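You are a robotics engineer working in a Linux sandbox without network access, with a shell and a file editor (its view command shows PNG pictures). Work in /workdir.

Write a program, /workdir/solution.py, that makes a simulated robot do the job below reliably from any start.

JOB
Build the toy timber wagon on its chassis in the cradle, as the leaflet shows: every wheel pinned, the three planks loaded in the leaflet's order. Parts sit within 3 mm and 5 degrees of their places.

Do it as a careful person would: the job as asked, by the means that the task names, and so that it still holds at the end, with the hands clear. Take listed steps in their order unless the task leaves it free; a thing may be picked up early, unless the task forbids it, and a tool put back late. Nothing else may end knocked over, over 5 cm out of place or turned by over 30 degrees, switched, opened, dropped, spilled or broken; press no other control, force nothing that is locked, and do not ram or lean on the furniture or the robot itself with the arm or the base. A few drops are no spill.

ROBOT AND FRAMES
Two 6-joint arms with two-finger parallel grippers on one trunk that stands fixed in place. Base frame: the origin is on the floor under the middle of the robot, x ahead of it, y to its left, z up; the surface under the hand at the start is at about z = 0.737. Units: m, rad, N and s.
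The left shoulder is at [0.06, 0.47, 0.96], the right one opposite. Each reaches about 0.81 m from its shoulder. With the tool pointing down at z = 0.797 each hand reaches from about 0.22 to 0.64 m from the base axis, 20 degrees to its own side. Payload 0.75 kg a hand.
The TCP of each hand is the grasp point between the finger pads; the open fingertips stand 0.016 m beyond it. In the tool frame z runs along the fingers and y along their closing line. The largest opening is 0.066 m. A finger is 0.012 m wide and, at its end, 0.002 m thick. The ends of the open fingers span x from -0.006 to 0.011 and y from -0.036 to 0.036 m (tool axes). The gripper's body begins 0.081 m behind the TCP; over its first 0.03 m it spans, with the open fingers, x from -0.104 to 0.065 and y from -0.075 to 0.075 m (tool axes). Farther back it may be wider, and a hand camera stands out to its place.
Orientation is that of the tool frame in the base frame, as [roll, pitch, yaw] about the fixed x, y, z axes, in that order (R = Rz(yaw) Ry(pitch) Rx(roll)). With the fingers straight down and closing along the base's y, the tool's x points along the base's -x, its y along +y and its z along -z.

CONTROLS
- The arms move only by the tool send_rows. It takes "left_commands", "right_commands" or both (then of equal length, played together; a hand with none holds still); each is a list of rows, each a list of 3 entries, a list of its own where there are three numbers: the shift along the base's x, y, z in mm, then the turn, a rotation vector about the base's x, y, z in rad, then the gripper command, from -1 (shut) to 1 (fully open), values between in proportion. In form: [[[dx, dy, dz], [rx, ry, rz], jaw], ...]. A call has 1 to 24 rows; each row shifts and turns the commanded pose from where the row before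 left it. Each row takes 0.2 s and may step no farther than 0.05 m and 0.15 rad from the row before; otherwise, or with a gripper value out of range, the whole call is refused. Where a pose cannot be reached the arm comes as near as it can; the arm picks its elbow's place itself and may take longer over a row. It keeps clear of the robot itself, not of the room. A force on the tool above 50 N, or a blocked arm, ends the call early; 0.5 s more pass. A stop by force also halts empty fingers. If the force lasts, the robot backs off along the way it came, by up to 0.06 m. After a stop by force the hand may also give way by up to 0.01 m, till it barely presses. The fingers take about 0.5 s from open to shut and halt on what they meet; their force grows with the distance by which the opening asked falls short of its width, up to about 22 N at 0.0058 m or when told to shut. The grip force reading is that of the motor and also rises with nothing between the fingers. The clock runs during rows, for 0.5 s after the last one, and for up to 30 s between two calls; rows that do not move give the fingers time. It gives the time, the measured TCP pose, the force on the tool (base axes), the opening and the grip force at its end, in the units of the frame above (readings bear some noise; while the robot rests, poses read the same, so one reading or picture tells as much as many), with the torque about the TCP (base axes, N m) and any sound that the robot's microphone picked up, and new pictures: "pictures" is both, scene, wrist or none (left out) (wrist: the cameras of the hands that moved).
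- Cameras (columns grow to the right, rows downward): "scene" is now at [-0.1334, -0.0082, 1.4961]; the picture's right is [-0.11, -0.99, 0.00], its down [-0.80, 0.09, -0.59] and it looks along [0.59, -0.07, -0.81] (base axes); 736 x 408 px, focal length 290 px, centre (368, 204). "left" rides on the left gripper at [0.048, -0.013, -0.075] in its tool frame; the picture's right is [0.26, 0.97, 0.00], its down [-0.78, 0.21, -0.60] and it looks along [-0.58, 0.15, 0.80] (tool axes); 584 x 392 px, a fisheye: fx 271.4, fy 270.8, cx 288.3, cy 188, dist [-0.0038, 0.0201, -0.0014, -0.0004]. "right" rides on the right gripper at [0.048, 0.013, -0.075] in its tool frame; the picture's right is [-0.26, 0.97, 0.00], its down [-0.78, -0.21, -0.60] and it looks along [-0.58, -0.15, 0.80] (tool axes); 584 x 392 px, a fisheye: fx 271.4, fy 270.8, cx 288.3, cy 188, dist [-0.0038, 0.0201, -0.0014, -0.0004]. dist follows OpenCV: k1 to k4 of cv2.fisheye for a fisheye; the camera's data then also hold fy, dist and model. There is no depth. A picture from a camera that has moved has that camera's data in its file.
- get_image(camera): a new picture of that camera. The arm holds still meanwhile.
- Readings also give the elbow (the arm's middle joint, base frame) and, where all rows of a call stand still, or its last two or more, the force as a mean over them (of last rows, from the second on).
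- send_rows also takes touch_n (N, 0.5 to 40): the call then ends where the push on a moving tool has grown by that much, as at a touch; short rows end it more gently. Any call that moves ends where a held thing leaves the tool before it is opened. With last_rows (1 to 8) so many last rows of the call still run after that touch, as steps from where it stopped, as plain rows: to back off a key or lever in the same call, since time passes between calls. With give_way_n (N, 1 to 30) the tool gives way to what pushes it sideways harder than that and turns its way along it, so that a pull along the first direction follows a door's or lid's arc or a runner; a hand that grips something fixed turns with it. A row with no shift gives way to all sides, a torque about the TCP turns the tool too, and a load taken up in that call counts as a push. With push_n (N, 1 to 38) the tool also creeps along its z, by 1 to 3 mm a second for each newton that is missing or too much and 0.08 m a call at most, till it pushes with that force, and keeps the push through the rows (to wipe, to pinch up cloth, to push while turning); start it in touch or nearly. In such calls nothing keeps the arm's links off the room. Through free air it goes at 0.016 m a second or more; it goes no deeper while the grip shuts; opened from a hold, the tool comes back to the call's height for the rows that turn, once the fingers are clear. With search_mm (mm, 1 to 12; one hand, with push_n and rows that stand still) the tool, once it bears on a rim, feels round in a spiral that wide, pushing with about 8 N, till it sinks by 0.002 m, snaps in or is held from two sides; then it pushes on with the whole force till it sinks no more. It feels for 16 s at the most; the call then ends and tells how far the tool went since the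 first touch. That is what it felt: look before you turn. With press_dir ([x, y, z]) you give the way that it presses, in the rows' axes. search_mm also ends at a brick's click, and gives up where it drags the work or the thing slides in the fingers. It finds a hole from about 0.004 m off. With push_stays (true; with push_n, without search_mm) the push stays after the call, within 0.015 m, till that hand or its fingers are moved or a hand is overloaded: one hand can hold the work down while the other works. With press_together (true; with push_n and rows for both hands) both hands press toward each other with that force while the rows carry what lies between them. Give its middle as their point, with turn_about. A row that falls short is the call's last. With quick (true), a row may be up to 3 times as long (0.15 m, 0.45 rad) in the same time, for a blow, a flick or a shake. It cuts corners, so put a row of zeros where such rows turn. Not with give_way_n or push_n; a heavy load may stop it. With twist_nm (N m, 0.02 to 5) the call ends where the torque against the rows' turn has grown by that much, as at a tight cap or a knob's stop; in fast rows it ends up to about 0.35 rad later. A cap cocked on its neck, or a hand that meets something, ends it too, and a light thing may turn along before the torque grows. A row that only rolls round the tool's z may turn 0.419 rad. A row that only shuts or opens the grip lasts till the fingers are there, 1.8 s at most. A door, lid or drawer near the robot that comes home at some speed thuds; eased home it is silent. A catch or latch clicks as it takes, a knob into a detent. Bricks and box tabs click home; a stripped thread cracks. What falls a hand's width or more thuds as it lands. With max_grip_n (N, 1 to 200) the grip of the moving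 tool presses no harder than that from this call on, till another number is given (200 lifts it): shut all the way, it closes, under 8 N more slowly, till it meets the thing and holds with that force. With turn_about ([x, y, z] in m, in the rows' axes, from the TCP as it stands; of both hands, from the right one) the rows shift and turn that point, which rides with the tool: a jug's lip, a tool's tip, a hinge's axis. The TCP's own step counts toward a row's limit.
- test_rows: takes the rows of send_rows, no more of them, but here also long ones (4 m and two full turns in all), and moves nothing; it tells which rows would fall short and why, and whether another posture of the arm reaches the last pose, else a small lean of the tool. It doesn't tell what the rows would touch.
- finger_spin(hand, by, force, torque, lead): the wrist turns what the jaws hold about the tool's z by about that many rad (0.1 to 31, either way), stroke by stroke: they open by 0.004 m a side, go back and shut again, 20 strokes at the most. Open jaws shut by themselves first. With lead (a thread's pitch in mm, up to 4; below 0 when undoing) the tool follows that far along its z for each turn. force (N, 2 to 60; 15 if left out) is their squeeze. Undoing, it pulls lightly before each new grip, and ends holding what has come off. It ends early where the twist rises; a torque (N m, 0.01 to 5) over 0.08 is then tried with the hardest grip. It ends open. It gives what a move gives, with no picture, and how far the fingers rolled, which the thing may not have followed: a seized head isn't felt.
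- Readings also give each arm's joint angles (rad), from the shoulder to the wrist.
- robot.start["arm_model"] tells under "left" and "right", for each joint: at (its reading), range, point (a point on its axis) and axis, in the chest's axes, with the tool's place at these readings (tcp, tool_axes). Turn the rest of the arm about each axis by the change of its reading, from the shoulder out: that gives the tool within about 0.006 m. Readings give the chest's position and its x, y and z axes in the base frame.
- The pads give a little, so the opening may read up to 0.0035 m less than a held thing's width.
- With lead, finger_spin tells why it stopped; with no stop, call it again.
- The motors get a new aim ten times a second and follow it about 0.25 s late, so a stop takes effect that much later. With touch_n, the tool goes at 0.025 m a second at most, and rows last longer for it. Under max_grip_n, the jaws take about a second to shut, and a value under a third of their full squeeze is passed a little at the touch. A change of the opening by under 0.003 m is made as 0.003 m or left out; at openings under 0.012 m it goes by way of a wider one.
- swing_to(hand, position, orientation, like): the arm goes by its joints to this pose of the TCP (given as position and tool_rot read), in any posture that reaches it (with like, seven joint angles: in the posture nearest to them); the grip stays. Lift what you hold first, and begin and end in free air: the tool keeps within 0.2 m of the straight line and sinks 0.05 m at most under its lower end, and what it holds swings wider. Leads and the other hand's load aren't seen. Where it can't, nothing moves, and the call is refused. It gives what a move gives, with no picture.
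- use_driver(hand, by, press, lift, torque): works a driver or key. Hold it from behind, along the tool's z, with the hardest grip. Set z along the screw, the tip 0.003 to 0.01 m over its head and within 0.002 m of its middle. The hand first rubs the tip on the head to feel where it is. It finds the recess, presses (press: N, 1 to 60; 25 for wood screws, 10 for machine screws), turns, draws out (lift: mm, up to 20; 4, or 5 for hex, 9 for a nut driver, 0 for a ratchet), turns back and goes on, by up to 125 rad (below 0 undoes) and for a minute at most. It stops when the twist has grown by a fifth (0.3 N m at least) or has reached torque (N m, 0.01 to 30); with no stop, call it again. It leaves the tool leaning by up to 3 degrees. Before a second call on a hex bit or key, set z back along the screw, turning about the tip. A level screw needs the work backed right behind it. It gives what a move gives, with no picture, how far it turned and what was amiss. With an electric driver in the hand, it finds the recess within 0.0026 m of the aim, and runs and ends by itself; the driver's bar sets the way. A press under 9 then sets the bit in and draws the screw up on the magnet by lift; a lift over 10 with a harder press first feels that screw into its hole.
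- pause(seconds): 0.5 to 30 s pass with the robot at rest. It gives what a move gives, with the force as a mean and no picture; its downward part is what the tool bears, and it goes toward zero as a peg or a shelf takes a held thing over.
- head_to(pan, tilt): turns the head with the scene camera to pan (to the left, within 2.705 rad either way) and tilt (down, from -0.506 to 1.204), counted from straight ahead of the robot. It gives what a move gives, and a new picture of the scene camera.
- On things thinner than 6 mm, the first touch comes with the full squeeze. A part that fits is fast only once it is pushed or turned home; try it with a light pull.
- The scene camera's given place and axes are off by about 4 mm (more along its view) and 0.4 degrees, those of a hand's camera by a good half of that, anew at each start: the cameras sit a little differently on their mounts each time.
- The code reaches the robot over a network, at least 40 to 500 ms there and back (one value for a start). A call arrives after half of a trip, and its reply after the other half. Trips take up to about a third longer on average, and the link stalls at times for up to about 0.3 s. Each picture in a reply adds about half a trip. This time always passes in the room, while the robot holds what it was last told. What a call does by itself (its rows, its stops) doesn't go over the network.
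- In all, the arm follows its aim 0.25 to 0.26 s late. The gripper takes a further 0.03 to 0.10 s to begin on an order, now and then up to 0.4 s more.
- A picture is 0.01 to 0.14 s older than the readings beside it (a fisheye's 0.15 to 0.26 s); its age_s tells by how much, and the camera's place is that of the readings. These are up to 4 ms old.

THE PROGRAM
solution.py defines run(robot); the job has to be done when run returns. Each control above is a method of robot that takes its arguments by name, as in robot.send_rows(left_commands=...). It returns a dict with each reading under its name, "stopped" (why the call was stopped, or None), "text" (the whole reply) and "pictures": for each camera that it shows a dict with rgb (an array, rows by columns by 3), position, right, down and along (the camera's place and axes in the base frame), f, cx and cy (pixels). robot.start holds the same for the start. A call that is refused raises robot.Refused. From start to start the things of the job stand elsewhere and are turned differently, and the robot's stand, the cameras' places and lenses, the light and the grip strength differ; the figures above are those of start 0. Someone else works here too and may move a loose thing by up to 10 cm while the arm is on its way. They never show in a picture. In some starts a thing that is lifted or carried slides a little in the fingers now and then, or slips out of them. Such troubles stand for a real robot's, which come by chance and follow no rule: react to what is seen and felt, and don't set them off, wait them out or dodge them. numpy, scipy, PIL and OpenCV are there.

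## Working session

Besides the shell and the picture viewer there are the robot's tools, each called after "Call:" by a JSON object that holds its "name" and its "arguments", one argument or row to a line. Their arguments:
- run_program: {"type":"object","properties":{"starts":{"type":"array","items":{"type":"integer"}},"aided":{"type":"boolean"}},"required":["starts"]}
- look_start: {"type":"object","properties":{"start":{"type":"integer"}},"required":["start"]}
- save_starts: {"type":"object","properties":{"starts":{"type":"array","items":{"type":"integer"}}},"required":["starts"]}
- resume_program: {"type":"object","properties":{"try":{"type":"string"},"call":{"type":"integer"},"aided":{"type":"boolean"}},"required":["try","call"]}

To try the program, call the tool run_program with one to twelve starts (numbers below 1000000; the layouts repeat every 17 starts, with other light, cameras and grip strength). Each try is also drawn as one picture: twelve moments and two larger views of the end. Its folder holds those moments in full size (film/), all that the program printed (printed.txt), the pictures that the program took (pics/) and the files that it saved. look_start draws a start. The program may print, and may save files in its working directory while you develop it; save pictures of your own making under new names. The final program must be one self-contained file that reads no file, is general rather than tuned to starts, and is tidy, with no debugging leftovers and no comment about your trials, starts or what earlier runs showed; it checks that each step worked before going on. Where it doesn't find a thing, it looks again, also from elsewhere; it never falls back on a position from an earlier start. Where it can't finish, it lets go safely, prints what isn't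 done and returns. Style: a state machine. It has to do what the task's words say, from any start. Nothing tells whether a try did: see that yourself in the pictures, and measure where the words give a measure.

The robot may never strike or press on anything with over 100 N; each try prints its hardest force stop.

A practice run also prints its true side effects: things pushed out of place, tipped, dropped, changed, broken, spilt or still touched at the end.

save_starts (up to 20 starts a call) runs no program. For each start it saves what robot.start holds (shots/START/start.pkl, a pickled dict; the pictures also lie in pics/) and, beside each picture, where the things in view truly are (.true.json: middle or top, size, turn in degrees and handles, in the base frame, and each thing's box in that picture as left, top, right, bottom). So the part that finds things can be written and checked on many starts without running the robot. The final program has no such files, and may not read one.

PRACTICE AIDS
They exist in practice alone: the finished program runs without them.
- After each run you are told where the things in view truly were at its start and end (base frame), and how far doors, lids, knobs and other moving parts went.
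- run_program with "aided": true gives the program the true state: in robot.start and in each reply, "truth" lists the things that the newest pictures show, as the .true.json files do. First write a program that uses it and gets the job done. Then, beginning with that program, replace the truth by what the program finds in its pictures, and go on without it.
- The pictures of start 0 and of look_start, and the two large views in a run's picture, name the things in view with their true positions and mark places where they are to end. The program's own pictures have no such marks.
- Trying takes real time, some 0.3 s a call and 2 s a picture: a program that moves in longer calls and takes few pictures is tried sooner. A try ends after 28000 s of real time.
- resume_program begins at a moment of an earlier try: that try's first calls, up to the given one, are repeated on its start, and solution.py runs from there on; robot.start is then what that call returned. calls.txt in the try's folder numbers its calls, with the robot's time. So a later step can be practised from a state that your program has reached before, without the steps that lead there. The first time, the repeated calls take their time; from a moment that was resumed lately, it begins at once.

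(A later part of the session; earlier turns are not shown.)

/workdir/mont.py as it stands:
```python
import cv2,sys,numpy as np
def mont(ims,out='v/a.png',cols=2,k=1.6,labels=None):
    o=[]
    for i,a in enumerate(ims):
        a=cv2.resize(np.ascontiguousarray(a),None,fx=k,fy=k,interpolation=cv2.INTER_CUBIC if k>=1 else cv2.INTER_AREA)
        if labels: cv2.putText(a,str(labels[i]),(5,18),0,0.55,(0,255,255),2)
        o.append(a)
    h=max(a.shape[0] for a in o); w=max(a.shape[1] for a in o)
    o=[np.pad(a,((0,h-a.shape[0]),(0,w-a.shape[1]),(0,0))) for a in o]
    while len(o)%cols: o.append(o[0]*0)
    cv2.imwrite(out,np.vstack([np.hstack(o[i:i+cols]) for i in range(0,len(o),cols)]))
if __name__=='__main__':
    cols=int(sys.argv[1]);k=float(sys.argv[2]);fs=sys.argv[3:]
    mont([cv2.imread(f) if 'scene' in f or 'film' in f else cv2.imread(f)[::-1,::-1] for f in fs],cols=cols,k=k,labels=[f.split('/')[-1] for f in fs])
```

```bash
cd /workdir && cat src/90_main.py exp/hooks.py mk.sh show.sh lg.py rs.py ed.py
```

```text
# ---------------------------------------------------------------- the state machine

class Builder:
    """Each state is a method that does one step, checks it, and returns the next state."""
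    PATIENCE, MOST_PICKS, MOST_SEARCHES = 12, 70, 3

    def __init__(self, robot):
        self.robot, self.site = robot, Site(pose((500, 0, BOARD_LEVEL)), USUAL_SCALE)
        self.arms = right, left = [Arm(robot, side, self.site) for side in ("right", "left")]
        right.other, left.other = left, right
        self.seat = self.part = self.hold = self.planner = self.fitting = None
        self.surveyed = self.drawn = self.closing = False
        self.setbacks = self.picks = self.inspections = 0
        self.state = self.find_jig

    def run(self):
        while self.state:
            try:
                self.state = self.state()
            except (Setback, self.robot.Refused) as trouble:
                print("Setback:", trouble)
                self.setbacks += 1
                self.state = self.recover if self.setbacks < self.PATIENCE + 5 else self.report

    # Finding things

    def find_jig(self):
        for arm in self.arms:
            arm.swing(arm.chain.forward(arm.parked))
            arm.rest()
        rough = rough_site(View(self.robot.get_image(camera="scene")["pictures"]["scene"]))
        for pan in (0, 0.35, -0.35):
            rough = rough or rough_site(View(self.robot.head_to(pan=pan, tilt=0.9)["pictures"]["scene"]))
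        if not rough:
            raise Setback("the jig is not in sight")
        self.site.set_up(rough.frame, rough.scale)
        return self.take_stock

    def take_stock(self):
        views = survey(self.site, self.arms)
        track_wagon(self.site, views)
        check_stands(self.site, views)
        self.surveyed = True
        Search(self.site, self.arms).scan(views)
        return self.choose

    def search(self):
        Search(self.site, self.arms).tour(self.part)
        return self.choose

    # Deciding what comes next

    def choose(self):
        site, self.hold, self.fitting = self.site, None, None
        if not site.empty():
            return self.inspect
        seat = site.empty()[0]
        for later in site.seats[:site.seats.index(seat):-1]:
            if later.part and "plank" in later.name and seat.place[2, 3] > DECK:
                return self.shift(later.part) or self.close
        for self.part in site.lost():
            needed = self.part.kind is seat.kind and not site.loose(seat.kind)
            if self.part.searches < self.MOST_SEARCHES - (not needed):
                return self.search
        if not site.loose(seat.kind) or self.picks > self.MOST_PICKS:
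            return self.close
        for part in self.in_the_way():
            if self.shift(part):
                return self.pick
        return self.plan if self.drawn else self.draw_near

    def shift(self, part):
        """Plans to move a part out of the way. Gives the state that begins it, or None if there is no way."""
        part.unseat()
        planner = Planner(self.site, self.arms, part, self.site.empty(part.kind))
        hold = planner.to_shift()
        if hold.cost == np.inf:
            return None
        self.planner, self.hold, self.seat = planner, hold, None
        return self.pick

    def in_the_way(self):
        """The loose parts that would not ride on the board or, once it is near, lie where a wheel has to pass."""
        site, relief = self.site, Relief(lanes(self.site), 4, (0,))
        for part in site.loose():
            hull = apply(part.pose, part.kind.hull)
            begun = any(site.entered(seat, part.pose) for seat in site.empty(part.kind))
            if (relief.above(hull).min() < 0 and not begun) if self.drawn else hull[:, 2].min() < -4:
                yield part

    def plan(self):
        """Picks the part for the next seat, and whether it goes there straight or is put down for another grip."""
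        site, seat = self.site, self.site.empty()[0]
        parts = [part for part in site.loose(seat.kind) if site.entered(seat, part.pose)] or site.loose(seat.kind)
        planners, plans = [Planner(site, self.arms, part, [seat]) for part in parts], []
        for planner in planners:
            hold = planner.to_fit(planner.part.pose)
            plans.append((hold.cost + norm((planner.part.pose - seat.place)[:3, 3]) / 200, hold, planner, seat))
        if min(map(first, plans)) > 4 + min(planners[0].fitting.values()):
            plans += [(hold.cost + 5, hold, planner, None) for planner in planners for hold in [planner.to_shift()]]
        cost, hold, self.planner, self.seat = min(plans, key=first)
        if cost == np.inf:
            raise Setback(f"no way was found to fit the {seat.name}")
        self.hold = hold
        return self.pick

    # Moving the board

    def draw_near(self):
        site, goal = self.site, working_place(self.site)
        if way_to(site, goal) > 15:
            left_behind = list(self.in_the_way())
            slide_board(site, self.arms, goal)
            for part in left_behind:
                part.pose = inv(site.frame) @ site.first_frame @ part.pose
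            recheck(site, self.arms, [part for part in site.loose() if not part.kind.berths])
        self.drawn = True
        return self.choose

    def close(self):
        """Puts the board back where it was and takes the hands away."""
        self.closing, self.hold = True, None
        if way_to(self.site, self.site.first_frame) > 15:
            slide_board(self.site, self.arms, self.site.first_frame)
        for arm in self.arms:
            arm.rest()
        return self.report

    # Moving a part

    def pick(self):
        arm, self.part, self.picks = self.hold.arm, self.planner.part, self.picks + 1
        take_hold(self.part, self.hold)
        if self.seat and self.site.entered(self.seat, arm.load) and self.site.offset(self.seat, arm.load)[1] > 1:
            self.fitting = Fitting(self.seat, self.hold)
            return self.press
        arm.move(pose(25 * Z) @ arm.tool, pace=5, free=False)
        if arm.gap > self.hold.grip.closed.width + 1.5 and not self.seat:
            arm.in_hand = inv(self.hold.grip.pose)
            return self.lay_down
        watch(arm, 0.3)
        return self.carry if self.seat else self.put_aside

    def present_grip(self):
        grip = copy.copy(self.hold.grip)
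        grip.pose = inv(self.hold.arm.in_hand)
        return grip

    def put_aside(self):
        hold = self.planner.to_put_down(self.hold.arm, self.present_grip())
        if hold.cost == np.inf:
            return self.lay_down
        put_down(hold)
        return self.choose

    def lay_down(self):
        """Lowers a part that sits badly in the fingers onto a free spot and lets it find its own rest."""
        arm, part = self.hold.arm, self.part
        places = [level(spot, yaw * DEG) @ turn(Y, 180 - tilt) @ arm.in_hand for _, spot in free_spots(self.site, part)
                  for yaw in range(-90, 91, 30) for tilt in (0, 20, 40)]
        tools = np.array([pose((1 - apply(place, part.kind.hull)[:, 2].min()) * Z) @ place for place in places])
        tools = tools @ inv(arm.in_hand)
        tools[:, 2, 3] = np.maximum(tools[:, 2, 3], FINGERTIP[2] + 2)
        tool = tools[(arm.strain(tools) + np.arange(len(tools)) / 20).argmin()]
        arm.travel(pose(40 * Z) @ tool)
        arm.move(tool, pace=4, free=False)
        let_go(arm, arm.gap + 14)
        part.lose(part.pose)
        return self.choose

    def carry(self):
        hold = self.planner.at_seat(self.hold.arm, self.present_grip(), self.seat)
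        if hold.cost == np.inf:
            return self.put_aside
        fitting = Fitting(self.seat, hold)
        fitting.approach()
        self.fitting = fitting
        return self.insert

    def insert(self):
        for circle in (0.6, 1, 1.5, 2):
            if self.fitting.enter(circle):
                return self.press
        raise Setback(f"the {self.seat.name} does not go in")

    def press(self):
        if self.fitting.drive_home() > 0.4 * self.seat.depth:
            raise Setback(f"the {self.seat.name} is stuck on its way")
        if "plank" in self.seat.name:
            self.fitting.centre()
        return self.release

    def release(self):
        arm, part = self.hold.arm, self.part
        let_go(arm, self.fitting.opening)
        view = go_by_wagon(arm, look(arm, part))
        part.seat, self.seat.part = self.seat, part
        if check_seat(self.site, [view], self.seat, part) > SURELY_HOME:
            view_seats(self.site, self.arms, [self.seat])
        if not part.seat:
            raise Setback(f"the {self.seat.name} is not home")
        self.setbacks = 0
        return self.choose

    # Checking and recovering

    def inspect(self):
        self.inspections += 1
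        view_seats(self.site, self.arms, self.site.seats)
        return self.choose if self.site.empty() and self.inspections < 3 else self.close

    def recover(self):
        """After a setback: tries again with what is still in a hand, or else frees the hands and looks afresh."""
        fitting, self.fitting = self.fitting, None
        if self.hold:
            self.part.failed_grips.append((self.hold.arm, self.hold.grip))
        for arm in self.arms:
            if arm.held and arm.gap > 1 and self.setbacks < self.PATIENCE + 2:
                if fitting:
                    fitting.withdraw()
                steps = (self.carry if self.seat else self.put_aside, self.put_aside, self.lay_down)
                return steps[2 if self.setbacks >= self.PATIENCE else (self.setbacks - 1) % 3]
            if arm.held:
                arm.held.lose(arm.load)
                arm.held = None
            if arm.jaw == 0:
                let_go(arm, arm.gap + 12)
        if self.closing or self.setbacks >= self.PATIENCE:
            return self.close
        if not self.surveyed:
            return self.find_jig
        return self.look_around if self.setbacks % 2 == 0 else self.choose

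    def look_around(self):
        recheck(self.site, self.arms, self.site.loose())
        view_seats(self.site, self.arms, [seat for seat in self.site.seats if seat.part])
        return self.choose

    def report(self):
        undone = [seat.name for seat in self.site.empty()]
        print("Not done: " + ", ".join(undone) if undone else "The wagon is built.")


def run(robot):
    Builder(robot).run()


# ======== dev hooks
import pickle, os, time, traceback, io, types
np.set_printoptions(precision=1,suppress=True,linewidth=200)
LOG=[]; G=globals(); OUT=open('dev.txt','w') if __name__!='dev' else None
def say(*a):
    if OUT: print(REC.n if REC else '',*a,file=OUT,flush=True)
    else: print(*a)
REC=None
class Rec:
    def __init__(s,r): s.r=r; s.start=r.start; s.Refused=r.Refused; s.n=0; s.clock=0; s.truth=r.start.get('truth'); s.pics={}; s.all=list(s.truth or [])
    def __getattr__(s,name):
        def f(**kw):
            rep=getattr(s.r,name)(**kw); s.n+=1; s.clock=rep.get('clock',s.clock)
            if rep.get('pictures'):
                s.truth=rep.get('truth'); s.all+=s.truth or []
            extra=[l for l in rep.get('text','').split('\n') if not l.startswith(('left','right','chest','head','clock','stops so far')) and l.strip()]
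            if extra and name!='get_image': say('   !!',extra,{k:v for k,v in rep.items() if not k.startswith(('left','right','chest','head','clock','text','pict','truth'))})
            return rep
        return f
class Pk(pickle.Pickler):
    def persistent_id(s,o):
        if isinstance(o,Rec): return 'REC'
        if isinstance(o,type) and G.get(o.__name__) is o and o.__module__==Site.__module__: return o.__name__
class Up(pickle.Unpickler):
    def persistent_load(s,i): return G[i]
def dumps(o): b=io.BytesIO(); Pk(b).dump(o); return b.getvalue()
def loads(b): return Up(io.BytesIO(b)).load()
def wrap(owner,name,after=None,before=None):
    get,put=(owner.__getitem__,owner.__setitem__) if isinstance(owner,dict) else (lambda n:getattr(owner,n),lambda n,v:setattr(owner,n,v))
    f=get(name)
    @functools.wraps(f)
    def g(*a,**k):
        b=before(*a,**k) if before else None
        r=f(*a,**k)
        if after: after(r,b,*a,**k)
        return r
    put(name,g)
def tw(T): return np.r_[T[:3,3],rotvec(T)/DEG]
def true_of(site,part,place):
    c=apply(place,(0,0,-10*site.scale*(part.name=='linchpin')))
    T=[(apply(inv(site.frame),np.array(t['centre'])*1000),t) for t in REC.truth or [] if 'centre' in t and all(w in t['name'] for w in part.name.split())]
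    if not T: return ''
    p,t=min(T,key=lambda x:norm(x[0]-c)); return 'true-seen %s tilt %s'%(p-c,t['tilt'])
FITS=[]
def hook():
    wrap(Fit,'refine',lambda r,b,s,*a:FITS.append('%.2f/%d'%(s.found,s.count)))
    def pic(v,b,arm):
        FITS.clear(); v.n=REC.n
        LOG.append(dict(n=REC.n,side=arm.side,view=types.SimpleNamespace(pose=v.pose),gap=arm.gap,mount=arm.mount,q=arm.q,frame=arm.site.frame,first=arm.site.first_frame,scale=arm.site.scale,truth=REC.truth,live=v,arm=arm)); snap(True)
    def snap(new=False):
        if new and len(LOG)>1 and 'live' in LOG[-2]: LOG[-2]['pose']=LOG[-2].pop('live').pose; LOG[-2].pop('arm')
        l=LOG[-1]; arm=l['arm']; site=arm.site
        l.update(pose=l['live'].pose,tool=arm.tool,parts=[p.pose for p in site.parts],chassis=site.chassis.pose,held=site.parts.index(arm.held) if arm.held else None,in_hand=arm.in_hand)
    wrap(Arm,'picture',pic)
    wrap(G,'sight',lambda r,b,arm,part,*a:(snap(),say('   sight',*FITS,'fix',arm.fix[:3],'d',tw(part.pose@inv(b))[3:],(part.pose-b)[:3,3],'rel',(inv(arm.tool)@part.pose@B.hold.grip.pose)[:3,3] if B.hold else '','F',arm.force,true_of(arm.site,part,part.pose))),lambda arm,part,*a:part.pose)
    wrap(G,'watch',lambda r,b,arm,*a:(snap(),say('   watch',*FITS,'fix',arm.fix[:3],'inhand',tw(pose(6*Z-FINGERTIP)@arm.in_hand@B.hold.grip.pose@pose(FINGERTIP-6*Z)),'gap %.1f'%arm.gap,'F',arm.force)))
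    def off(r,b,f):
        snap(); T=inv(f.site.home(f.seat))@f.arm.tool@f.arm.in_hand@inv(f.turned); n=pose(-f.seat.kind.half[2]*Z); say('      off',tw(inv(n)@T@n),'depth %.1f'%f.seat.depth,FITS[-1])
    wrap(Fitting,'measure',off)
    def cs(r,b,site,view,seat,part):
        snap(); say('   seat',seat.name,len(view),FITS[-1],'%.1f'%r,tw(inv(site.home(seat))@seat.kind.aligned(part.pose,site.home(seat))),bool(part.seat),true_of(site,part,part.pose))
    wrap(G,'check_seat',cs)
    wrap(Finder,'identify',lambda r,b,f,spot:r[0]>.4 and say('   ident',f.kind.name,len(f.stains),'%.2f'%r[0],r[1][:3,3],'tilt %d'%angle(r[1][:3,2],Z),true_of(f.site,Part(f.kind),r[1])))
    wrap(G,'look_at',lambda r,b,arms,t,*a:(snap(),say('   look_at',t,*FITS)))
    wrap(G,'confirm',lambda r,b,site,views,part,*a:len(views)>1 and say('   stand',part.name,FITS[-1],(part.pose-b)[:3,3],tw(part.pose@inv(b))[3:]),lambda s,v,part,*a:part.pose)
    wrap(G,'pull',lambda r,b,site,arms,m:say('   pull',tw(m),'got',tw(inv(b)@site.frame),'gaps',[a.gap for a in arms],[a.force for a in arms]),lambda s,*a:s.frame)
    wrap(G,'take_handle',lambda r,b,h:say('   handle',h.grip.pose[:3,3],h.grip.pose[:3,2],'%.2f'%h.cost,h.arm.gap,*FITS))
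    wrap(G,'track_wagon',lambda r,b,s,v:abs(s.chassis.pose[0,3]-b)>.7 and say('   wagon x %.1f'%s.chassis.pose[0,3],*FITS[-2:]),lambda s,v:s.chassis.pose[0,3])
    def score(r,n0,b):
        site=b.site; T=[t for t in REC.all[n0:] if 'centre' in t]; D={}
        if not T: return
        for seat in site.seats:
            c=apply(site.home(seat),(0,0,-10*site.scale*('pin' in seat.name)))
            C=[(apply(inv(site.frame),np.array(t['centre'])*1000)-c,t['tilt']) for t in T if all(w in t['name'] for w in seat.kind.name.split())]
            C=[x for x in C if norm(x[0])<25]
            if C: D[seat]=min(C,key=lambda x:norm(x[0]))
        ref=[s for s in D if 'pin' in s.name or 'bolster' in s.name]
        A=lambda s:np.c_[np.eye(3),np.cross(Z,s.place[:3,3])]
        x=np.linalg.lstsq(np.vstack([A(s) for s in ref]),np.concatenate([D[s][0] for s in ref]),rcond=None)[0]
        for s in D: say('   TRUE',s.name,D[s][0]-A(s)@x,D[s][1])
        print('true',len(D),'worst',[(s.name,round(float(norm(D[s][0]-A(s)@x)),1)) for s in sorted(D,key=lambda s:-norm(D[s][0]-A(s)@x))[:2]],'tilt',max(min(D[s][1]%90,90-D[s][1]%90) for s in D))
    wrap(Builder,'inspect',score,lambda b:len(REC.all))
    wrap(Setback,'__init__',lambda r,b,s,*a:say('## SETBACK',*a))
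    wrap(Arm,'follow',lambda r,b,a,path,*x,**k:say('         mv',len(path),'miss',(a.tool-a.tool_at(path[-1]))[:3,3],'trim',a.trim,'F',a.force))
def dump():
    L=[{k:v for k,v in l.items() if k not in('live','arm','view')} for l in LOG]; pickle.dump(L,open('log.pkl','wb'))
def run(robot):
    global REC,B
    REC=Rec(robot); hook()
    if robot.start.get('clock',0)>1:
        B,REC.n,name=loads(open(RESUME,'rb').read()); B.state=getattr(B,name); REC.n0=REC.n
        if 'patch' in G: patch(B)
    else: B=Builder(REC)
    def state(name):
        def before(b,*a):
            say('==',name,'clock %d cpu %d'%(REC.clock,time.process_time()),'board',tw(inv(b.site.first_frame)@b.site.frame)[[0,1,5]])
            if name in ('pick',):
                h=b.hold; say('  ',b.planner.part.name,b.planner.part.pose[:3,3],'->',b.seat and b.seat.name,h.arm.side,'cost %.2f'%h.cost,'grip',b.planner.part.kind.grips.index(h.grip),'open %.0f'%h.opening,'toolz',(h.place@h.grip.pose)[:3,2]*10)
            if name in CKS:
                c=copy.copy(b); c.planner=c.fitting=c.state=None
                for k in ('views',): setattr(c,k,[])
                open('ck%04d.pkl'%REC.n,'wb').write(dumps((c,REC.n,name))); dump()
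            if 'STOP' in G and STOP(b,name) or REC.clock>LIMIT: raise SystemExit
        return before
    for name in STATES:
        if hasattr(Builder,name): wrap(Builder,name,before=state(name))
    B.state=getattr(B,B.state.__name__)
    try: B.run()
    except SystemExit: pass
    except Exception: say(traceback.format_exc()); print(traceback.format_exc()[-700:])
    finally:
        dump(); print('seated',sum(bool(s.part) for s in B.site.seats),'calls',REC.n,'clock',round(REC.clock),'cpu',round(time.process_time()))
STATES='find_jig take_stock choose pick put_aside lay_down carry insert press release draw_near close search recover look_around inspect'.split()
CKS=('choose',); LIMIT=2000
#!/bin/bash
# mk.sh [extra python lines...] : dev build
cd /workdir; cat src/*.py exp/hooks.py > solution.py; for l in "$@"; do echo "$l" >> solution.py; done; python3 -c "compile(open('solution.py').read(),'s','exec')"
#!/bin/bash
# show.sh run from to [exclude-regex]
awk -v a=$2 -v b=$3 '$1>=a && $1<=b' /workdir/runs/$1/dev.txt | grep -v "${4:-truth}" | sed 's/trim \[[^]]*\]//; s/  */ /g; s/\[ /[/g; s/ \]/]/g' | cut -c1-170
from dev import *
class Log:
    def __init__(s,d):
        s.d=d if '/' in d else 'runs/'+d; s.L=pickle.load(open(s.d+'/log.pkl','rb'))
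        for h in ('left','right'):
            F=sorted(glob.glob(f'{s.d}/pics/*_{h}.png'),key=lambda f:int(f.split('/')[-1].split('_')[0])); own=[l for l in s.L if l['side']==h]
            for l,f in zip(own,F[1:]): l['file']=f
        s.by={l['n']:l for l in s.L}
    def get(s,n):
        l=s.by[n]; p=json.load(open(l['file'][:-3]+'json')); p['rgb']=cv2.imread(l['file'])[...,::-1]; v=View(p); v.pose=l['pose']
        site=Site(l['frame'],l['scale']); site.chassis.pose=l['chassis']; site.first_frame=l.get('first',l['frame'])
        for p,P in zip(site.parts,l['parts']): p.pose=P
        v.riders=[Body("hand", finger_solids(l['gap'], grow=0.3) + palm_solids(l['gap']), inv(l['mount']))]
        held=None
        if l['held'] is not None: held=Part(site.parts[l['held']].kind,v.pose@inv(l['mount'])@l['in_hand'])
        return l,v,site,held
    def show(s,n,k=2,r=None,raw=False,at=None):
        l,v,site,held=s.get(n); c=v.pixels(apply(v.pose@inv(l['mount']),FINGERTIP+5*Z) if at is None else np.array(at,float))
        return overlay(v,[] if raw else site.known()+([held] if held else []),site.room(),k=k,crop=r and (c,r))
if __name__=='__main__':
    # lg.py run cols k radius n...   (n with r suffix = raw)
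    g=Log(sys.argv[1]); N=sys.argv[5:]
    mont([g.show(int(n.rstrip('r')),float(sys.argv[3]),int(sys.argv[4]) or None,n.endswith('r')) for n in N],cols=int(sys.argv[2]),k=1,labels=N)
# offline restore of a Builder from a checkpoint
from lg import *
import io
class Up(pickle.Unpickler):
    def persistent_load(s,i): return None if i=='REC' else globals()[i]
def restore(run,n):
    d='data/logs/'+run; f=[f for f in sorted(glob.glob(d+'/ck*.pkl')) if int(f[-8:-4])<=n][-1]
    return Up(open(f,'rb')).load()[0]
def edit(f,*pairs):
    f='/workdir/src/'+f+'.py' if '/' not in f else f; s=open(f).read()
    for a,b in pairs:
        assert s.count(a)==1,(f,a,s.count(a)); s=s.replace(a,b)
    open(f,'w').write(s)
def cut(f,a,b,new):
    f='/workdir/src/'+f+'.py' if '/' not in f else f; s=open(f).read(); i=s.index(a); j=s.index(b,i) if b else len(s); open(f,'w').write(s[:i]+new+s[j:])
```

```bash
cd /workdir && cat dev.py fd.py; for s in 22 16; do echo "--- $s"; tail -5 runs/015_start$s/dev.txt | cut -c1-200; cat runs/015_start$s/printed.txt | tail -5; ls runs/015_start$s | head -20; tail -3 runs/015_start$s/calls.txt | cut -c1-200; done; free -m
```

```text
import glob, pickle, json, time, sys
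def load(g,upto='99'):
    for f in sorted(glob.glob('/workdir/src/*.py')):
        if f.split('/')[-1][:2]<=upto: exec(compile(open(f).read(),f,'exec'),g)
load(globals())
from mont import mont
np.set_printoptions(precision=2,suppress=True,linewidth=200)
def overlay(view,bodies,others=(),k=2,spacing=3,crop=None,flip=True):
    im=cv2.resize(view.rgb[...,::-1].astype(np.uint8),None,fx=k,fy=k,interpolation=cv2.INTER_CUBIC)
    if bodies:
      e=Edges(view,bodies,others,spacing)
      if len(e.points):
        uv=view.pixels(e.points); off,w=e.match(uv,2.5)
        for p,o,ww in zip(uv,off,w):
            c=(0,255,0) if ww>0.1 and abs(o)<1.2 else (255,0,255)
            cv2.circle(im,tuple(int(round(x*16)) for x in (p+0.5)*k-0.5),14,c,-1,cv2.LINE_AA,4)
    if crop is not None:
        (u,v),r=crop; u=int(np.clip(u,r,view.rgb.shape[1]-r)); v=int(np.clip(v,r,view.rgb.shape[0]-r))
        im=im[int((v-r)*k):int((v+r)*k),int((u-r)*k):int((u+r)*k)]
    return im[::-1,::-1] if view.dist is not None and flip else im
from sv import *
import lg
def data(d):
    if d.startswith('data/sv'):
        D,site,V,T=survey_of(d); return site,V,T
    g=lg.Log(d); L=g.L[:12]; site=g.get(g.L[12]['n'])[2]; site.seats,site.parts=kit(site.scale); V=[]; T=[]
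    for l in L:
        v=g.get(l['n'])[1]; v.pose=pose(v.pose[:3,3]*site.scale/l['scale'],v.pose[:3,:3]); V.append(v)
        for t in l['truth'] or []:
            if 'centre' not in t: continue
            t['p']=apply(inv(site.frame),np.array(t['centre'])*1000)
            if not any(u['name']==t['name'] and norm(u['p']-t['p'])<5 for u in T): T.append(t)
    return site,V,T
if __name__=='__main__':
  for d in sys.argv[1:]:
    site,V,T=data(d); s=site.scale; print(d)
    for kind in (site.parts[7].kind,site.parts[-1].kind):
        t0=time.time(); F=Finder(site,kind,V); C=F.candidates(); tr=[t for t in T if kind.name in t['name']]; K=[]
        for q,P in C:
            if all(norm((P-Q)[:3,3])>12 for _,Q in K): K.append((q,P))
        for i,(q,P) in enumerate(K[:len(tr)+1]):
            c=apply(P,(0,0,-10*s*(kind.name=='linchpin'))); u=min(tr,key=lambda t:norm(t['p']-c))
            if q>0: print('   ',kind.name[:3],'%.2f'%q,c.round(0),'tilt %d/%d'%(angle(P[:3,2],Z),u['tilt']),'err',(c-u['p']).round(0) if norm(c-u['p'])<20 else 'FALSE')
        for p,(q,P) in zip([p for p in site.parts if p.kind is kind],K): p.pose=P
        print('      %d spots %.1fs'%(len(C),time.time()-t0))
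--- 22
50          mv 20 miss [0.2 0.5 0.8] trim [-0.6 -0.5 -0.1] F [-0.5  0.3 -0.1]
52          mv 30 miss [-0.5  0.7 -1.1] trim [-0.  -0.4  0.7] F [-1.5  3.1  0.5]
53    look_at [-189.9  -51.1   16.1] 0.94/796
54          mv 9 miss [ 0.4 -0.4 -0.2] trim [-0.1 -0.2  0.7] F [ 1.6 -1.9 -0.1]
55    look_at [-189.9  -51.1   16.1] 0.93/604
calls.txt
dev.txt
film
film.png
pics
printed.txt
solution.py
53 160.9 s get_image
54 164.0 s send_rows
55 164.2 s get_image
--- 16
33    stand large wheel 0.95/781 [-0.1 -0.   0.1] [-0.1 -0.   0. ]
33    stand stake 0.96/143 [ 0.   0.  -0.1] [ 0. -0.  0.]
33    stand stake 0.95/136 [ 0.   0.  -0.1] [0. 0. 0.]
33    stand stake 0.92/112 [ 0.  -0.1 -0. ] [-0.2  0.1  0. ]
33    stand stake 0.93/75 [ 0.1 -0.   0.1] [-0.3 -0.   0. ]
calls.txt
dev.txt
film
film.png
pics
printed.txt
solution.py
31 76.4 s get_image
32 82.5 s send_rows
33 82.6 s get_image
               total        used        free      shared  buff/cache   available
Mem:            3984         387         958          13        2901        3597
Swap:              0           0           0
```

```bash
cd /workdir; for s in 18 7; do echo "--- $s"; grep -n "SETBACK\|^[0-9]*    [a-z].* -> " runs/015_start$s/dev.txt | sed 's/^[0-9]*://; s/  */ /g' | cut -c1-150 | tail -42; done
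```

```text
--- 18
55 linchpin [ -14.7 -508.8 -6.4] -> None right cost 0.79 grip 42 open 23 toolz [ -0. -0. -10.]
107 bolster [ 79.7 -144.8 10.1] -> None right cost 0.30 grip 4 open 34 toolz [ 0.1 -0. -10. ]
124 small wheel [ -96.2 -197.4 29. ] -> front right wheel right cost 0.78 grip 0 open 26 toolz [ -0.3 0. -10. ]
143 small wheel [-96.3 197.4 29.1] -> front left wheel left cost 0.66 grip 0 open 26 toolz [ -0.3 -0.1 -10. ]
163 large wheel [ -0. -197.5 36.5] -> rear right wheel right cost 0.56 grip 0 open 26 toolz [ -0.3 -0. -10. ]
184 large wheel [ -0.1 197.5 36.6] -> rear left wheel left cost 0.31 grip 0 open 26 toolz [ -0.3 -0. -10. ]
205 linchpin [ -41.6 -235.2 5.5] -> rear right linchpin right cost 2.02 grip 5 open 19 toolz [ 4.6 -2.5 -8.5]
229 linchpin [-118.1 -355.3 4.9] -> front right linchpin right cost 2.20 grip 9 open 19 toolz [-4.7 5.3 -7.1]
249 linchpin [-130.3 -132.9 5.2] -> None left cost 3.31 grip 22 open 48 toolz [-0.1 -3.4 -9.4]
268 linchpin [-86.9 119.3 5.7] -> rear left linchpin left cost 0.85 grip 4 open 23 toolz [ 4.1 4.1 -8.2]
287 linchpin [ -57.8 -359.7 5.6] -> None right cost 7.69 grip 10 open 15 toolz [-5.5 3.2 -7.7]
309 linchpin [-90.1 120.6 5.6] -> front left linchpin left cost 1.04 grip 4 open 23 toolz [ 4. 4.1 -8.2]
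332 bolster [-137.2 38.7 9.7] -> rear bolster right cost 2.01 grip 16 open 34 toolz [ 1.7 4.7 -8.7]
355 bolster [-129.4 -77.7 9.6] -> front bolster left cost 0.21 grip 6 open 34 toolz [ 0.1 -2.6 -9.7]
376 stake [ 19.1 -327.4 39.7] -> rear left stake right cost 1.31 grip 3 open 23 toolz [ 3.5 -6.1 -7.1]
403 ## SETBACK the rear left stake does not go in
424 ## SETBACK the rear left stake is stuck on its way
435 stake [ 22.2 -319.5 39.5] -> rear left stake right cost 1.46 grip 7 open 23 toolz [-6.4 2.9 -7.1]
438 ## SETBACK the stake is not where it was
510 stake [ 27.2 -301. 28. ] -> rear left stake right cost 1.25 grip 4 open 23 toolz [-0.7 -5.7 -8.2]
536 ## SETBACK the rear left stake does not go in
551 ## SETBACK the rear left stake is stuck on its way
562 ## SETBACK the stake is not where it was
584 stake [ -22.7 -326. 39.7] -> rear left stake right cost 1.36 grip 3 open 23 toolz [ 3.4 -6.1 -7.2]
630 ## SETBACK the rear left stake is not home
755 stake [ 20.5 -300.2 27.9] -> rear left stake right cost 1.47 grip 8 open 23 toolz [-0.1 5.7 -8.2]
778 stake [ -67.4 -327.1 39.4] -> rear right stake right cost 0.60 grip 2 open 23 toolz [ 4.9 -1. -8.7]
806 ## SETBACK the rear right stake does not go in
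840 ## SETBACK the rear right stake is not home
--- 7
95 linchpin [ -63.2 -133.3 5.7] -> None right cost 0.85 grip 42 open 24 toolz [ -0. 0. -10.]
113 small wheel [ -97. -199.1 29.2] -> front right wheel right cost 0.55 grip 0 open 27 toolz [ -0.3 -0. -10. ]
132 small wheel [-97.1 198.9 29.2] -> front left wheel left cost 0.54 grip 0 open 27 toolz [ -0.3 -0.1 -10. ]
152 large wheel [ -0. -199.1 36.6] -> rear right wheel right cost 0.96 grip 0 open 27 toolz [ -0.3 -0. -10. ]
174 large wheel [ 0. 199. 36.9] -> rear left wheel left cost 0.23 grip 0 open 27 toolz [ -0.3 -0. -10. ]
195 linchpin [ 130.8 -224.1 5.8] -> rear right linchpin right cost 0.94 grip 4 open 24 toolz [ 3.6 4.5 -8.2]
217 linchpin [-130. -106.5 5.4] -> front right linchpin right cost 0.98 grip 3 open 24 toolz [ 6.4 -0. -7.7]
240 linchpin [-165.1 -405.5 5.2] -> None right cost 1.87 grip 44 open 24 toolz [-2.2 -1.3 -9.7]
258 linchpin [ -98.7 -118.1 5.6] -> rear left linchpin left cost 1.68 grip 4 open 24 toolz [ 4.1 -4.1 -8.2]
280 linchpin [-147.4 -344.9 5.4] -> None right cost 2.78 grip 41 open 20 toolz [-0.2 -1.7 -9.8]
300 linchpin [ -99.7 -119.3 5.7] -> front left linchpin left cost 1.12 grip 4 open 24 toolz [ 4. -4. -8.2]
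324 bolster [-138.2 128.4 9.7] -> rear bolster left cost 0.90 grip 19 open 34 toolz [ 1.6 6.2 -7.7]
346 bolster [-156.2 -195.3 9.8] -> front bolster right cost 0.66 grip 15 open 34 toolz [-0.4 -5. -8.7]
368 stake [ 19.5 -330.3 39.9] -> rear left stake right cost 2.01 grip 3 open 23 toolz [-0.7 7. -7.1]
396 ## SETBACK the rear left stake does not go in
411 ## SETBACK the rear left stake is stuck on its way
421 stake [ -24.4 -330.2 39.9] -> rear left stake right cost 1.96 grip 3 open 23 toolz [-2.2 6.7 -7.1]
447 ## SETBACK the rear left stake does not go in
460 stake [-105.3 -117.4 6. ] -> rear left stake left cost 1.06 grip 9 open 23 toolz [ 1.1 -4.3 -9. ]
486 stake [ 19.3 -330.2 39.9] -> rear right stake right cost 1.19 grip 7 open 23 toolz [-3.5 6.1 -7.1]
512 stake [ -68.1 -330.1 39.8] -> front left stake right cost 0.44 grip 2 open 23 toolz [ 0.5 5. -8.7]
532 stake [-111.6 -330.2 39.6] -> front right stake right cost 0.29 grip 1 open 23 toolz [ 0.3 2.6 -9.7]
552 dark plank [-48.6 281.7 13.5] -> dark plank left cost 0.81 grip 7 open 56 toolz [-2.6 -0. -9.7]
578 pale plank [-48.5 357.7 13.4] -> pale plank left cost 0.58 grip 13 open 56 toolz [-5. 0. -8.7]
598 reddish plank [104. 262.4 13.5] -> reddish plank left cost 0.65 grip 13 open 56 toolz [-0.2 -5. -8.6]
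```

```bash
cd /workdir && ./show.sh 015_start18 345 440 " mv "
```

```text
346 watch 0.92/418 0.85/140 0.88/154 fix [0.3 -0.8 1.2] inhand [1.4 -0.1 0.4 0.3 -0. 0.8] gap 20.6 F [-2.4 -4. -0.1]
346 off [-2. 0.5 40. 0.2 0.3 -0.3] depth 11.6 0.92/392
346 == insert clock 759 cpu 90 board [-103. -7.7 0.]
350 watch 0.86/326 0.99/187 1.00/192 fix [0.6 -0.2 2.3] inhand [1.4 -0.1 0.4 0.3 -0. 0.8] gap 20.6 F [2. 2. 1.1]
350 off [0.8 -0.3 3.8 -0.1 -0.5 -0.2] depth 11.6 0.84/238
350 == press clock 765 cpu 91 board [-103. -7.7 0.]
352 watch 0.88/349 0.98/199 0.98/195 fix [0.4 0.1 0.7] inhand [1.4 -0.1 0.4 0.3 -0. 0.8] gap 20.6 F [0.1 -1.6 2.7]
352 off [0.9 -0.1 0.3 -0.2 -0.1 0.3] depth 11.6 0.84/239
352 == release clock 768 cpu 91 board [-103. -7.7 0.]
355 seat rear bolster 1 0.99/295 0.8 [-0.3 -0.2 0.8 -0.3 0. 0.1] True true-seen [1.8 -3.6 -0.9] tilt 0
355 == choose clock 772 cpu 92 board [-103. -7.7 0.]
355 == pick clock 772 cpu 92 board [-103. -7.7 0.]
355 bolster [-129.4 -77.7 9.6] -> front bolster left cost 0.21 grip 6 open 34 toolz [0.1 -2.6 -9.7]
360 sight 0.86/450 1.00/307 fix [-1. -0.1 0.8] d [-0. -2. 0.] [-0.2 -0.4 0.1] rel [9.9 1.9 32.8] F [-2.8 3.2 0.5] true-seen [1.2 -1.8 -0.7] tilt 0
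362 sight 0.89/399 0.93/284 fix [-0.8 -0.1 0.3] d [0.1 2.2 0.] [-0.3 0.3 0.1] rel [5.6 0.9 15.9] F [0.8 -0.5 1.1] true-seen [1.5 -2.1 -0.8] tilt 0
366 watch 0.88/376 0.92/252 0.92/251 fix [-0.9 -0.2 0.4] inhand [-0.7 0.1 0.1 0.1 -0.3 0.1] gap 20.2 F [-0.6 0.3 -2.]
366 == carry clock 795 cpu 93 board [-103. -7.7 0.]
368 watch 0.90/601 0.35/95 0.95/255 fix [-0.8 -0.5 0.8] inhand [-0. 0. 1.9 0.4 -0.1 -0.2] gap 20.3 F [-1.5 1. 0.2]
368 off [2.2 0.3 40.5 0.4 0. 0.3] depth 11.6 0.87/482
368 == insert clock 799 cpu 94 board [-103. -7.7 0.]
371 watch 0.90/579 0.93/248 0.92/247 fix [-0.8 -0.3 0.7] inhand [-0. 0. 1.9 0.4 -0.1 -0.2] gap 20.3 F [0.7 -0.2 0.9]
371 off [-0.2 -0.2 1.7 -0.1 -0.1 -0.3] depth 11.6 0.89/364
371 == press clock 804 cpu 94 board [-103. -7.7 0.]
373 watch 0.90/585 0.88/236 0.93/266 fix [-1.1 0.1 0.7] inhand [-0. 0. 1.9 0.4 -0.1 -0.2] gap 20.2 F [-0.2 1. 10.]
373 off [-0.4 0. 0.2 0.2 0.4 -0.1] depth 11.6 0.89/364
373 == release clock 807 cpu 95 board [-103. -7.7 0.]
376 seat front bolster 1 0.97/333 0.7 [0.1 -0.1 0.7 -0.7 -0.1 -0.1] True true-seen [2. -3.2 -0.8] tilt 0
376 == choose clock 811 cpu 96 board [-103. -7.7 0.]
376 == pick clock 811 cpu 97 board [-103. -7.7 0.]
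376 stake [19.1 -327.4 39.7] -> rear left stake right cost 1.31 grip 3 open 23 toolz [3.5 -6.1 -7.1]
381 sight 0.94/115 0.96/60 fix [0.3 0.1 0.1] d [0. -0.1 -0.] [-0.1 0.9 0.] rel [32.6 -0.5 32.9] F [-1. -1.6 -0.2] true-seen [0.6 -4.3 -0.7] tilt 0
383 sight 0.92/143 0.80/56 fix [0.3 -0.4 0.5] d [0.1 -0.1 -0.] [0.2 -0.6 -0.2] rel [18.8 -0.8 20.6] F [0.4 1.9 0.9] true-seen [0.4 -3.7 -0.4] tilt 0
387 watch 0.94/159 0.80/46 0.86/48 fix [0.2 -0.5 0.3] inhand [-0.7 0.2 0.1 -0.1 -0.7 0.1] gap 8.5 F [-1.1 0.3 -2.1]
387 == carry clock 835 cpu 97 board [-103. -7.7 0.]
390 watch 0.94/340 0.54/43 0.68/53 0.65/51 0.68/45 0.31/5 0.56/27 0.29/9 0.68/51 fix [1.1 -0.8 0.9] inhand [-0. 0.2 0.6 -0.3 -3. 0.3] gap 8.5 F [-2.8 -4.7 -0.2]
390 off [1.9 -0.3 42.8 2.1 -1.1 0.1] depth 14.4 0.99/223
390 == insert clock 842 cpu 98 board [-103. -7.5 0.]
394 watch 0.79/396 0.55/26 0.64/30 0.69/30 0.67/32 0.56/33 0.56/33 0.50/21 0.65/28 fix [0.7 -0.6 1.2] inhand [-2.1 -0. 0.4 0.6 -6.3 -0.2] gap 8.5 F [-0.6 -2. 0.5]
394 off [4.1 2.2 11.2 1. -3.6 -0.1] depth 14.4 0.85/293
397 watch 0.73/374 0.53/46 0.76/46 fix [-0.1 0. 1.1] inhand [-1.2 -0.1 1.6 1.1 -8.8 -0.6] gap 8.5 F [0.7 -0.1 1.1]
397 off [2.7 5.1 13.7 1.2 -3.1 -0.] depth 14.4 0.59/211
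400 watch 0.77/417 0.63/54 0.77/48 fix [-0.6 -0.1 1.1] inhand [-0.7 -0. 1.3 1.1 -8.9 -0.7] gap 8.5 F [0.4 0.3 1.]
400 off [-0.2 2.8 13.9 1. -0.9 0.3] depth 14.4 0.74/283
403 watch 0.74/415 0.88/55 0.79/47 fix [-0.7 -0. 1.] inhand [-0.7 -0. 1.3 1.1 -8.9 -0.7] gap 8.5 F [-2.6 -3.5 1.8]
403 off [0.2 2.5 13.3 0. -0.2 0.3] depth 14.4 0.59/231
403 ## SETBACK the rear left stake does not go in
403 == recover clock 863 cpu 100 board [-103. -7.5 0.]
404 == carry clock 864 cpu 100 board [-103. -7.5 0.]
406 watch 0.82/419 0.58/50 0.74/65 fix [0. -0.2 0.8] inhand [2.4 -0. 4.8 1.1 -9.4 -0.6] gap 8.5 F [-2.6 -3.7 0.]
406 off [0.1 1.3 38.8 0.7 -0.2 -0.] depth 14.4 0.80/221
406 == insert clock 867 cpu 100 board [-103. -7.5 0.]
409 watch 0.80/507 0.78/48 0.79/50 fix [-0.4 0.1 1.] inhand [2.4 -0. 4.8 1.1 -9.4 -0.6] gap 8.5 F [0.9 -0. 0.2]
409 off [0.5 1.6 12. 0.3 -0.2 0.2] depth 14.4 0.79/291
413 watch 0.78/500 0.79/44 0.76/42 fix [-0.2 0.1 1.2] inhand [2.4 -0. 4.8 1.1 -9.4 -0.6] gap 8.5 F [-0.7 -2.2 2.]
413 off [2.2 1.3 9.3 0.5 -0.3 0.1] depth 14.4 0.80/300
416 watch 0.83/530 0.79/46 0.74/41 fix [-0.5 0.3 1.1] inhand [2.4 -0. 4.8 1.1 -9.4 -0.6] gap 8.5 F [-2. -2.7 0.1]
416 off [2. 0.4 9.8 -0.2 -0.2 -0.2] depth 14.4 0.80/309
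416 == press clock 882 cpu 101 board [-103. -7.5 0.]
418 watch 0.73/452 0.72/39 0.73/42 fix [-1. 0.5 1.8] inhand [2.4 -0. 4.8 1.1 -9.4 -0.6] gap 8.5 F [2.7 3.3 8.6]
418 off [4. 3.9 8.6 0.8 -1.5 -0.1] depth 14.4 0.52/191
420 watch 0.73/462 0.69/38 0.75/42 0.84/45 fix [-1.5 0.4 2.2] inhand [1.5 -0.4 6.3 2.1 -12.3 -1.2] gap 8.5 F [-1.9 -3.2 7.7]
420 off [6.7 5.1 8.1 2.3 -3.5 -0.3] depth 14.4 0.62/233
422 watch 0.70/455 0.75/40 0.77/43 fix [-1.6 0.6 2.2] inhand [1.5 -0.4 6.3 2.1 -12.3 -1.2] gap 8.5 F [-1.1 -2. 8.6]
422 off [2.5 3.9 7.7 0.8 -0.6 -0.1] depth 14.4 0.54/216
424 watch 0.72/467 0.73/38 0.78/41 fix [-1.5 0.6 2.] inhand [1.5 -0.4 6.3 2.1 -12.3 -1.2] gap 8.5 F [0.8 -0.4 14.]
424 off [3.9 4. 7.2 1.1 -0.9 -0.2] depth 14.4 0.58/231
424 ## SETBACK the rear left stake is stuck on its way
424 == recover clock 897 cpu 103 board [-103. -7.5 0.]
425 == put_aside clock 900 cpu 103 board [-103. -7.5 0.]
428 watch 0.88/349 0.18/9 0.58/31 0.51/42 0.60/31 0.59/48 0.51/24 0.74/19 fix [-0.5 -0.5 -0.2] inhand [-0.2 -0.5 5.7 2.7 -63.9 -0.2] gap 8.5 F [-2.5 -1.4 0.]
431 watch 0.92/172 0.13/3 0.02/0 0.44/22 0.86/61 fix [-0.3 0.1 -0.2] inhand [15.7 -0.8 19.7 4.5 -32.7 -2.9] gap 8.5 F [-2.1 -2. 1.4]
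435 sight 0.82/479 0.59/29 fix [-0.1 -0.1 0.3] d [-0. -0.2 -0.1] [3. 8. 0.] rel [20.4 -1.9 52.2] F [0.3 -1.2 -1.] true-seen [5.7 14.5 -11.4] tilt 90
435 == choose clock 929 cpu 105 board [-103. -7.5 0.]
435 == pick clock 929 cpu 107 board [-103. -7.5 0.]
435 stake [22.2 -319.5 39.5] -> rear left stake right cost 1.46 grip 7 open 23 toolz [-6.4 2.9 -7.1]
438 ## SETBACK the stake is not where it was
438 == recover clock 937 cpu 107 board [-103. -7.5 0.]
438 == choose clock 937 cpu 107 board [-103. -7.5 0.]
438 == search clock 937 cpu 107 board [-103. -7.5 0.]
440 look_at [22.2 -319.5 0.] 0.85/346
440 ident stake 1 0.41 [28.3 -295. 29.6] tilt 28 true-seen [-0.3 -10. -1.5] tilt 90
```

```bash
cd /workdir && python3 lg.py 015_start18 3 3 100 390 394 394r 403 416 424
```

```text
(no output)
```

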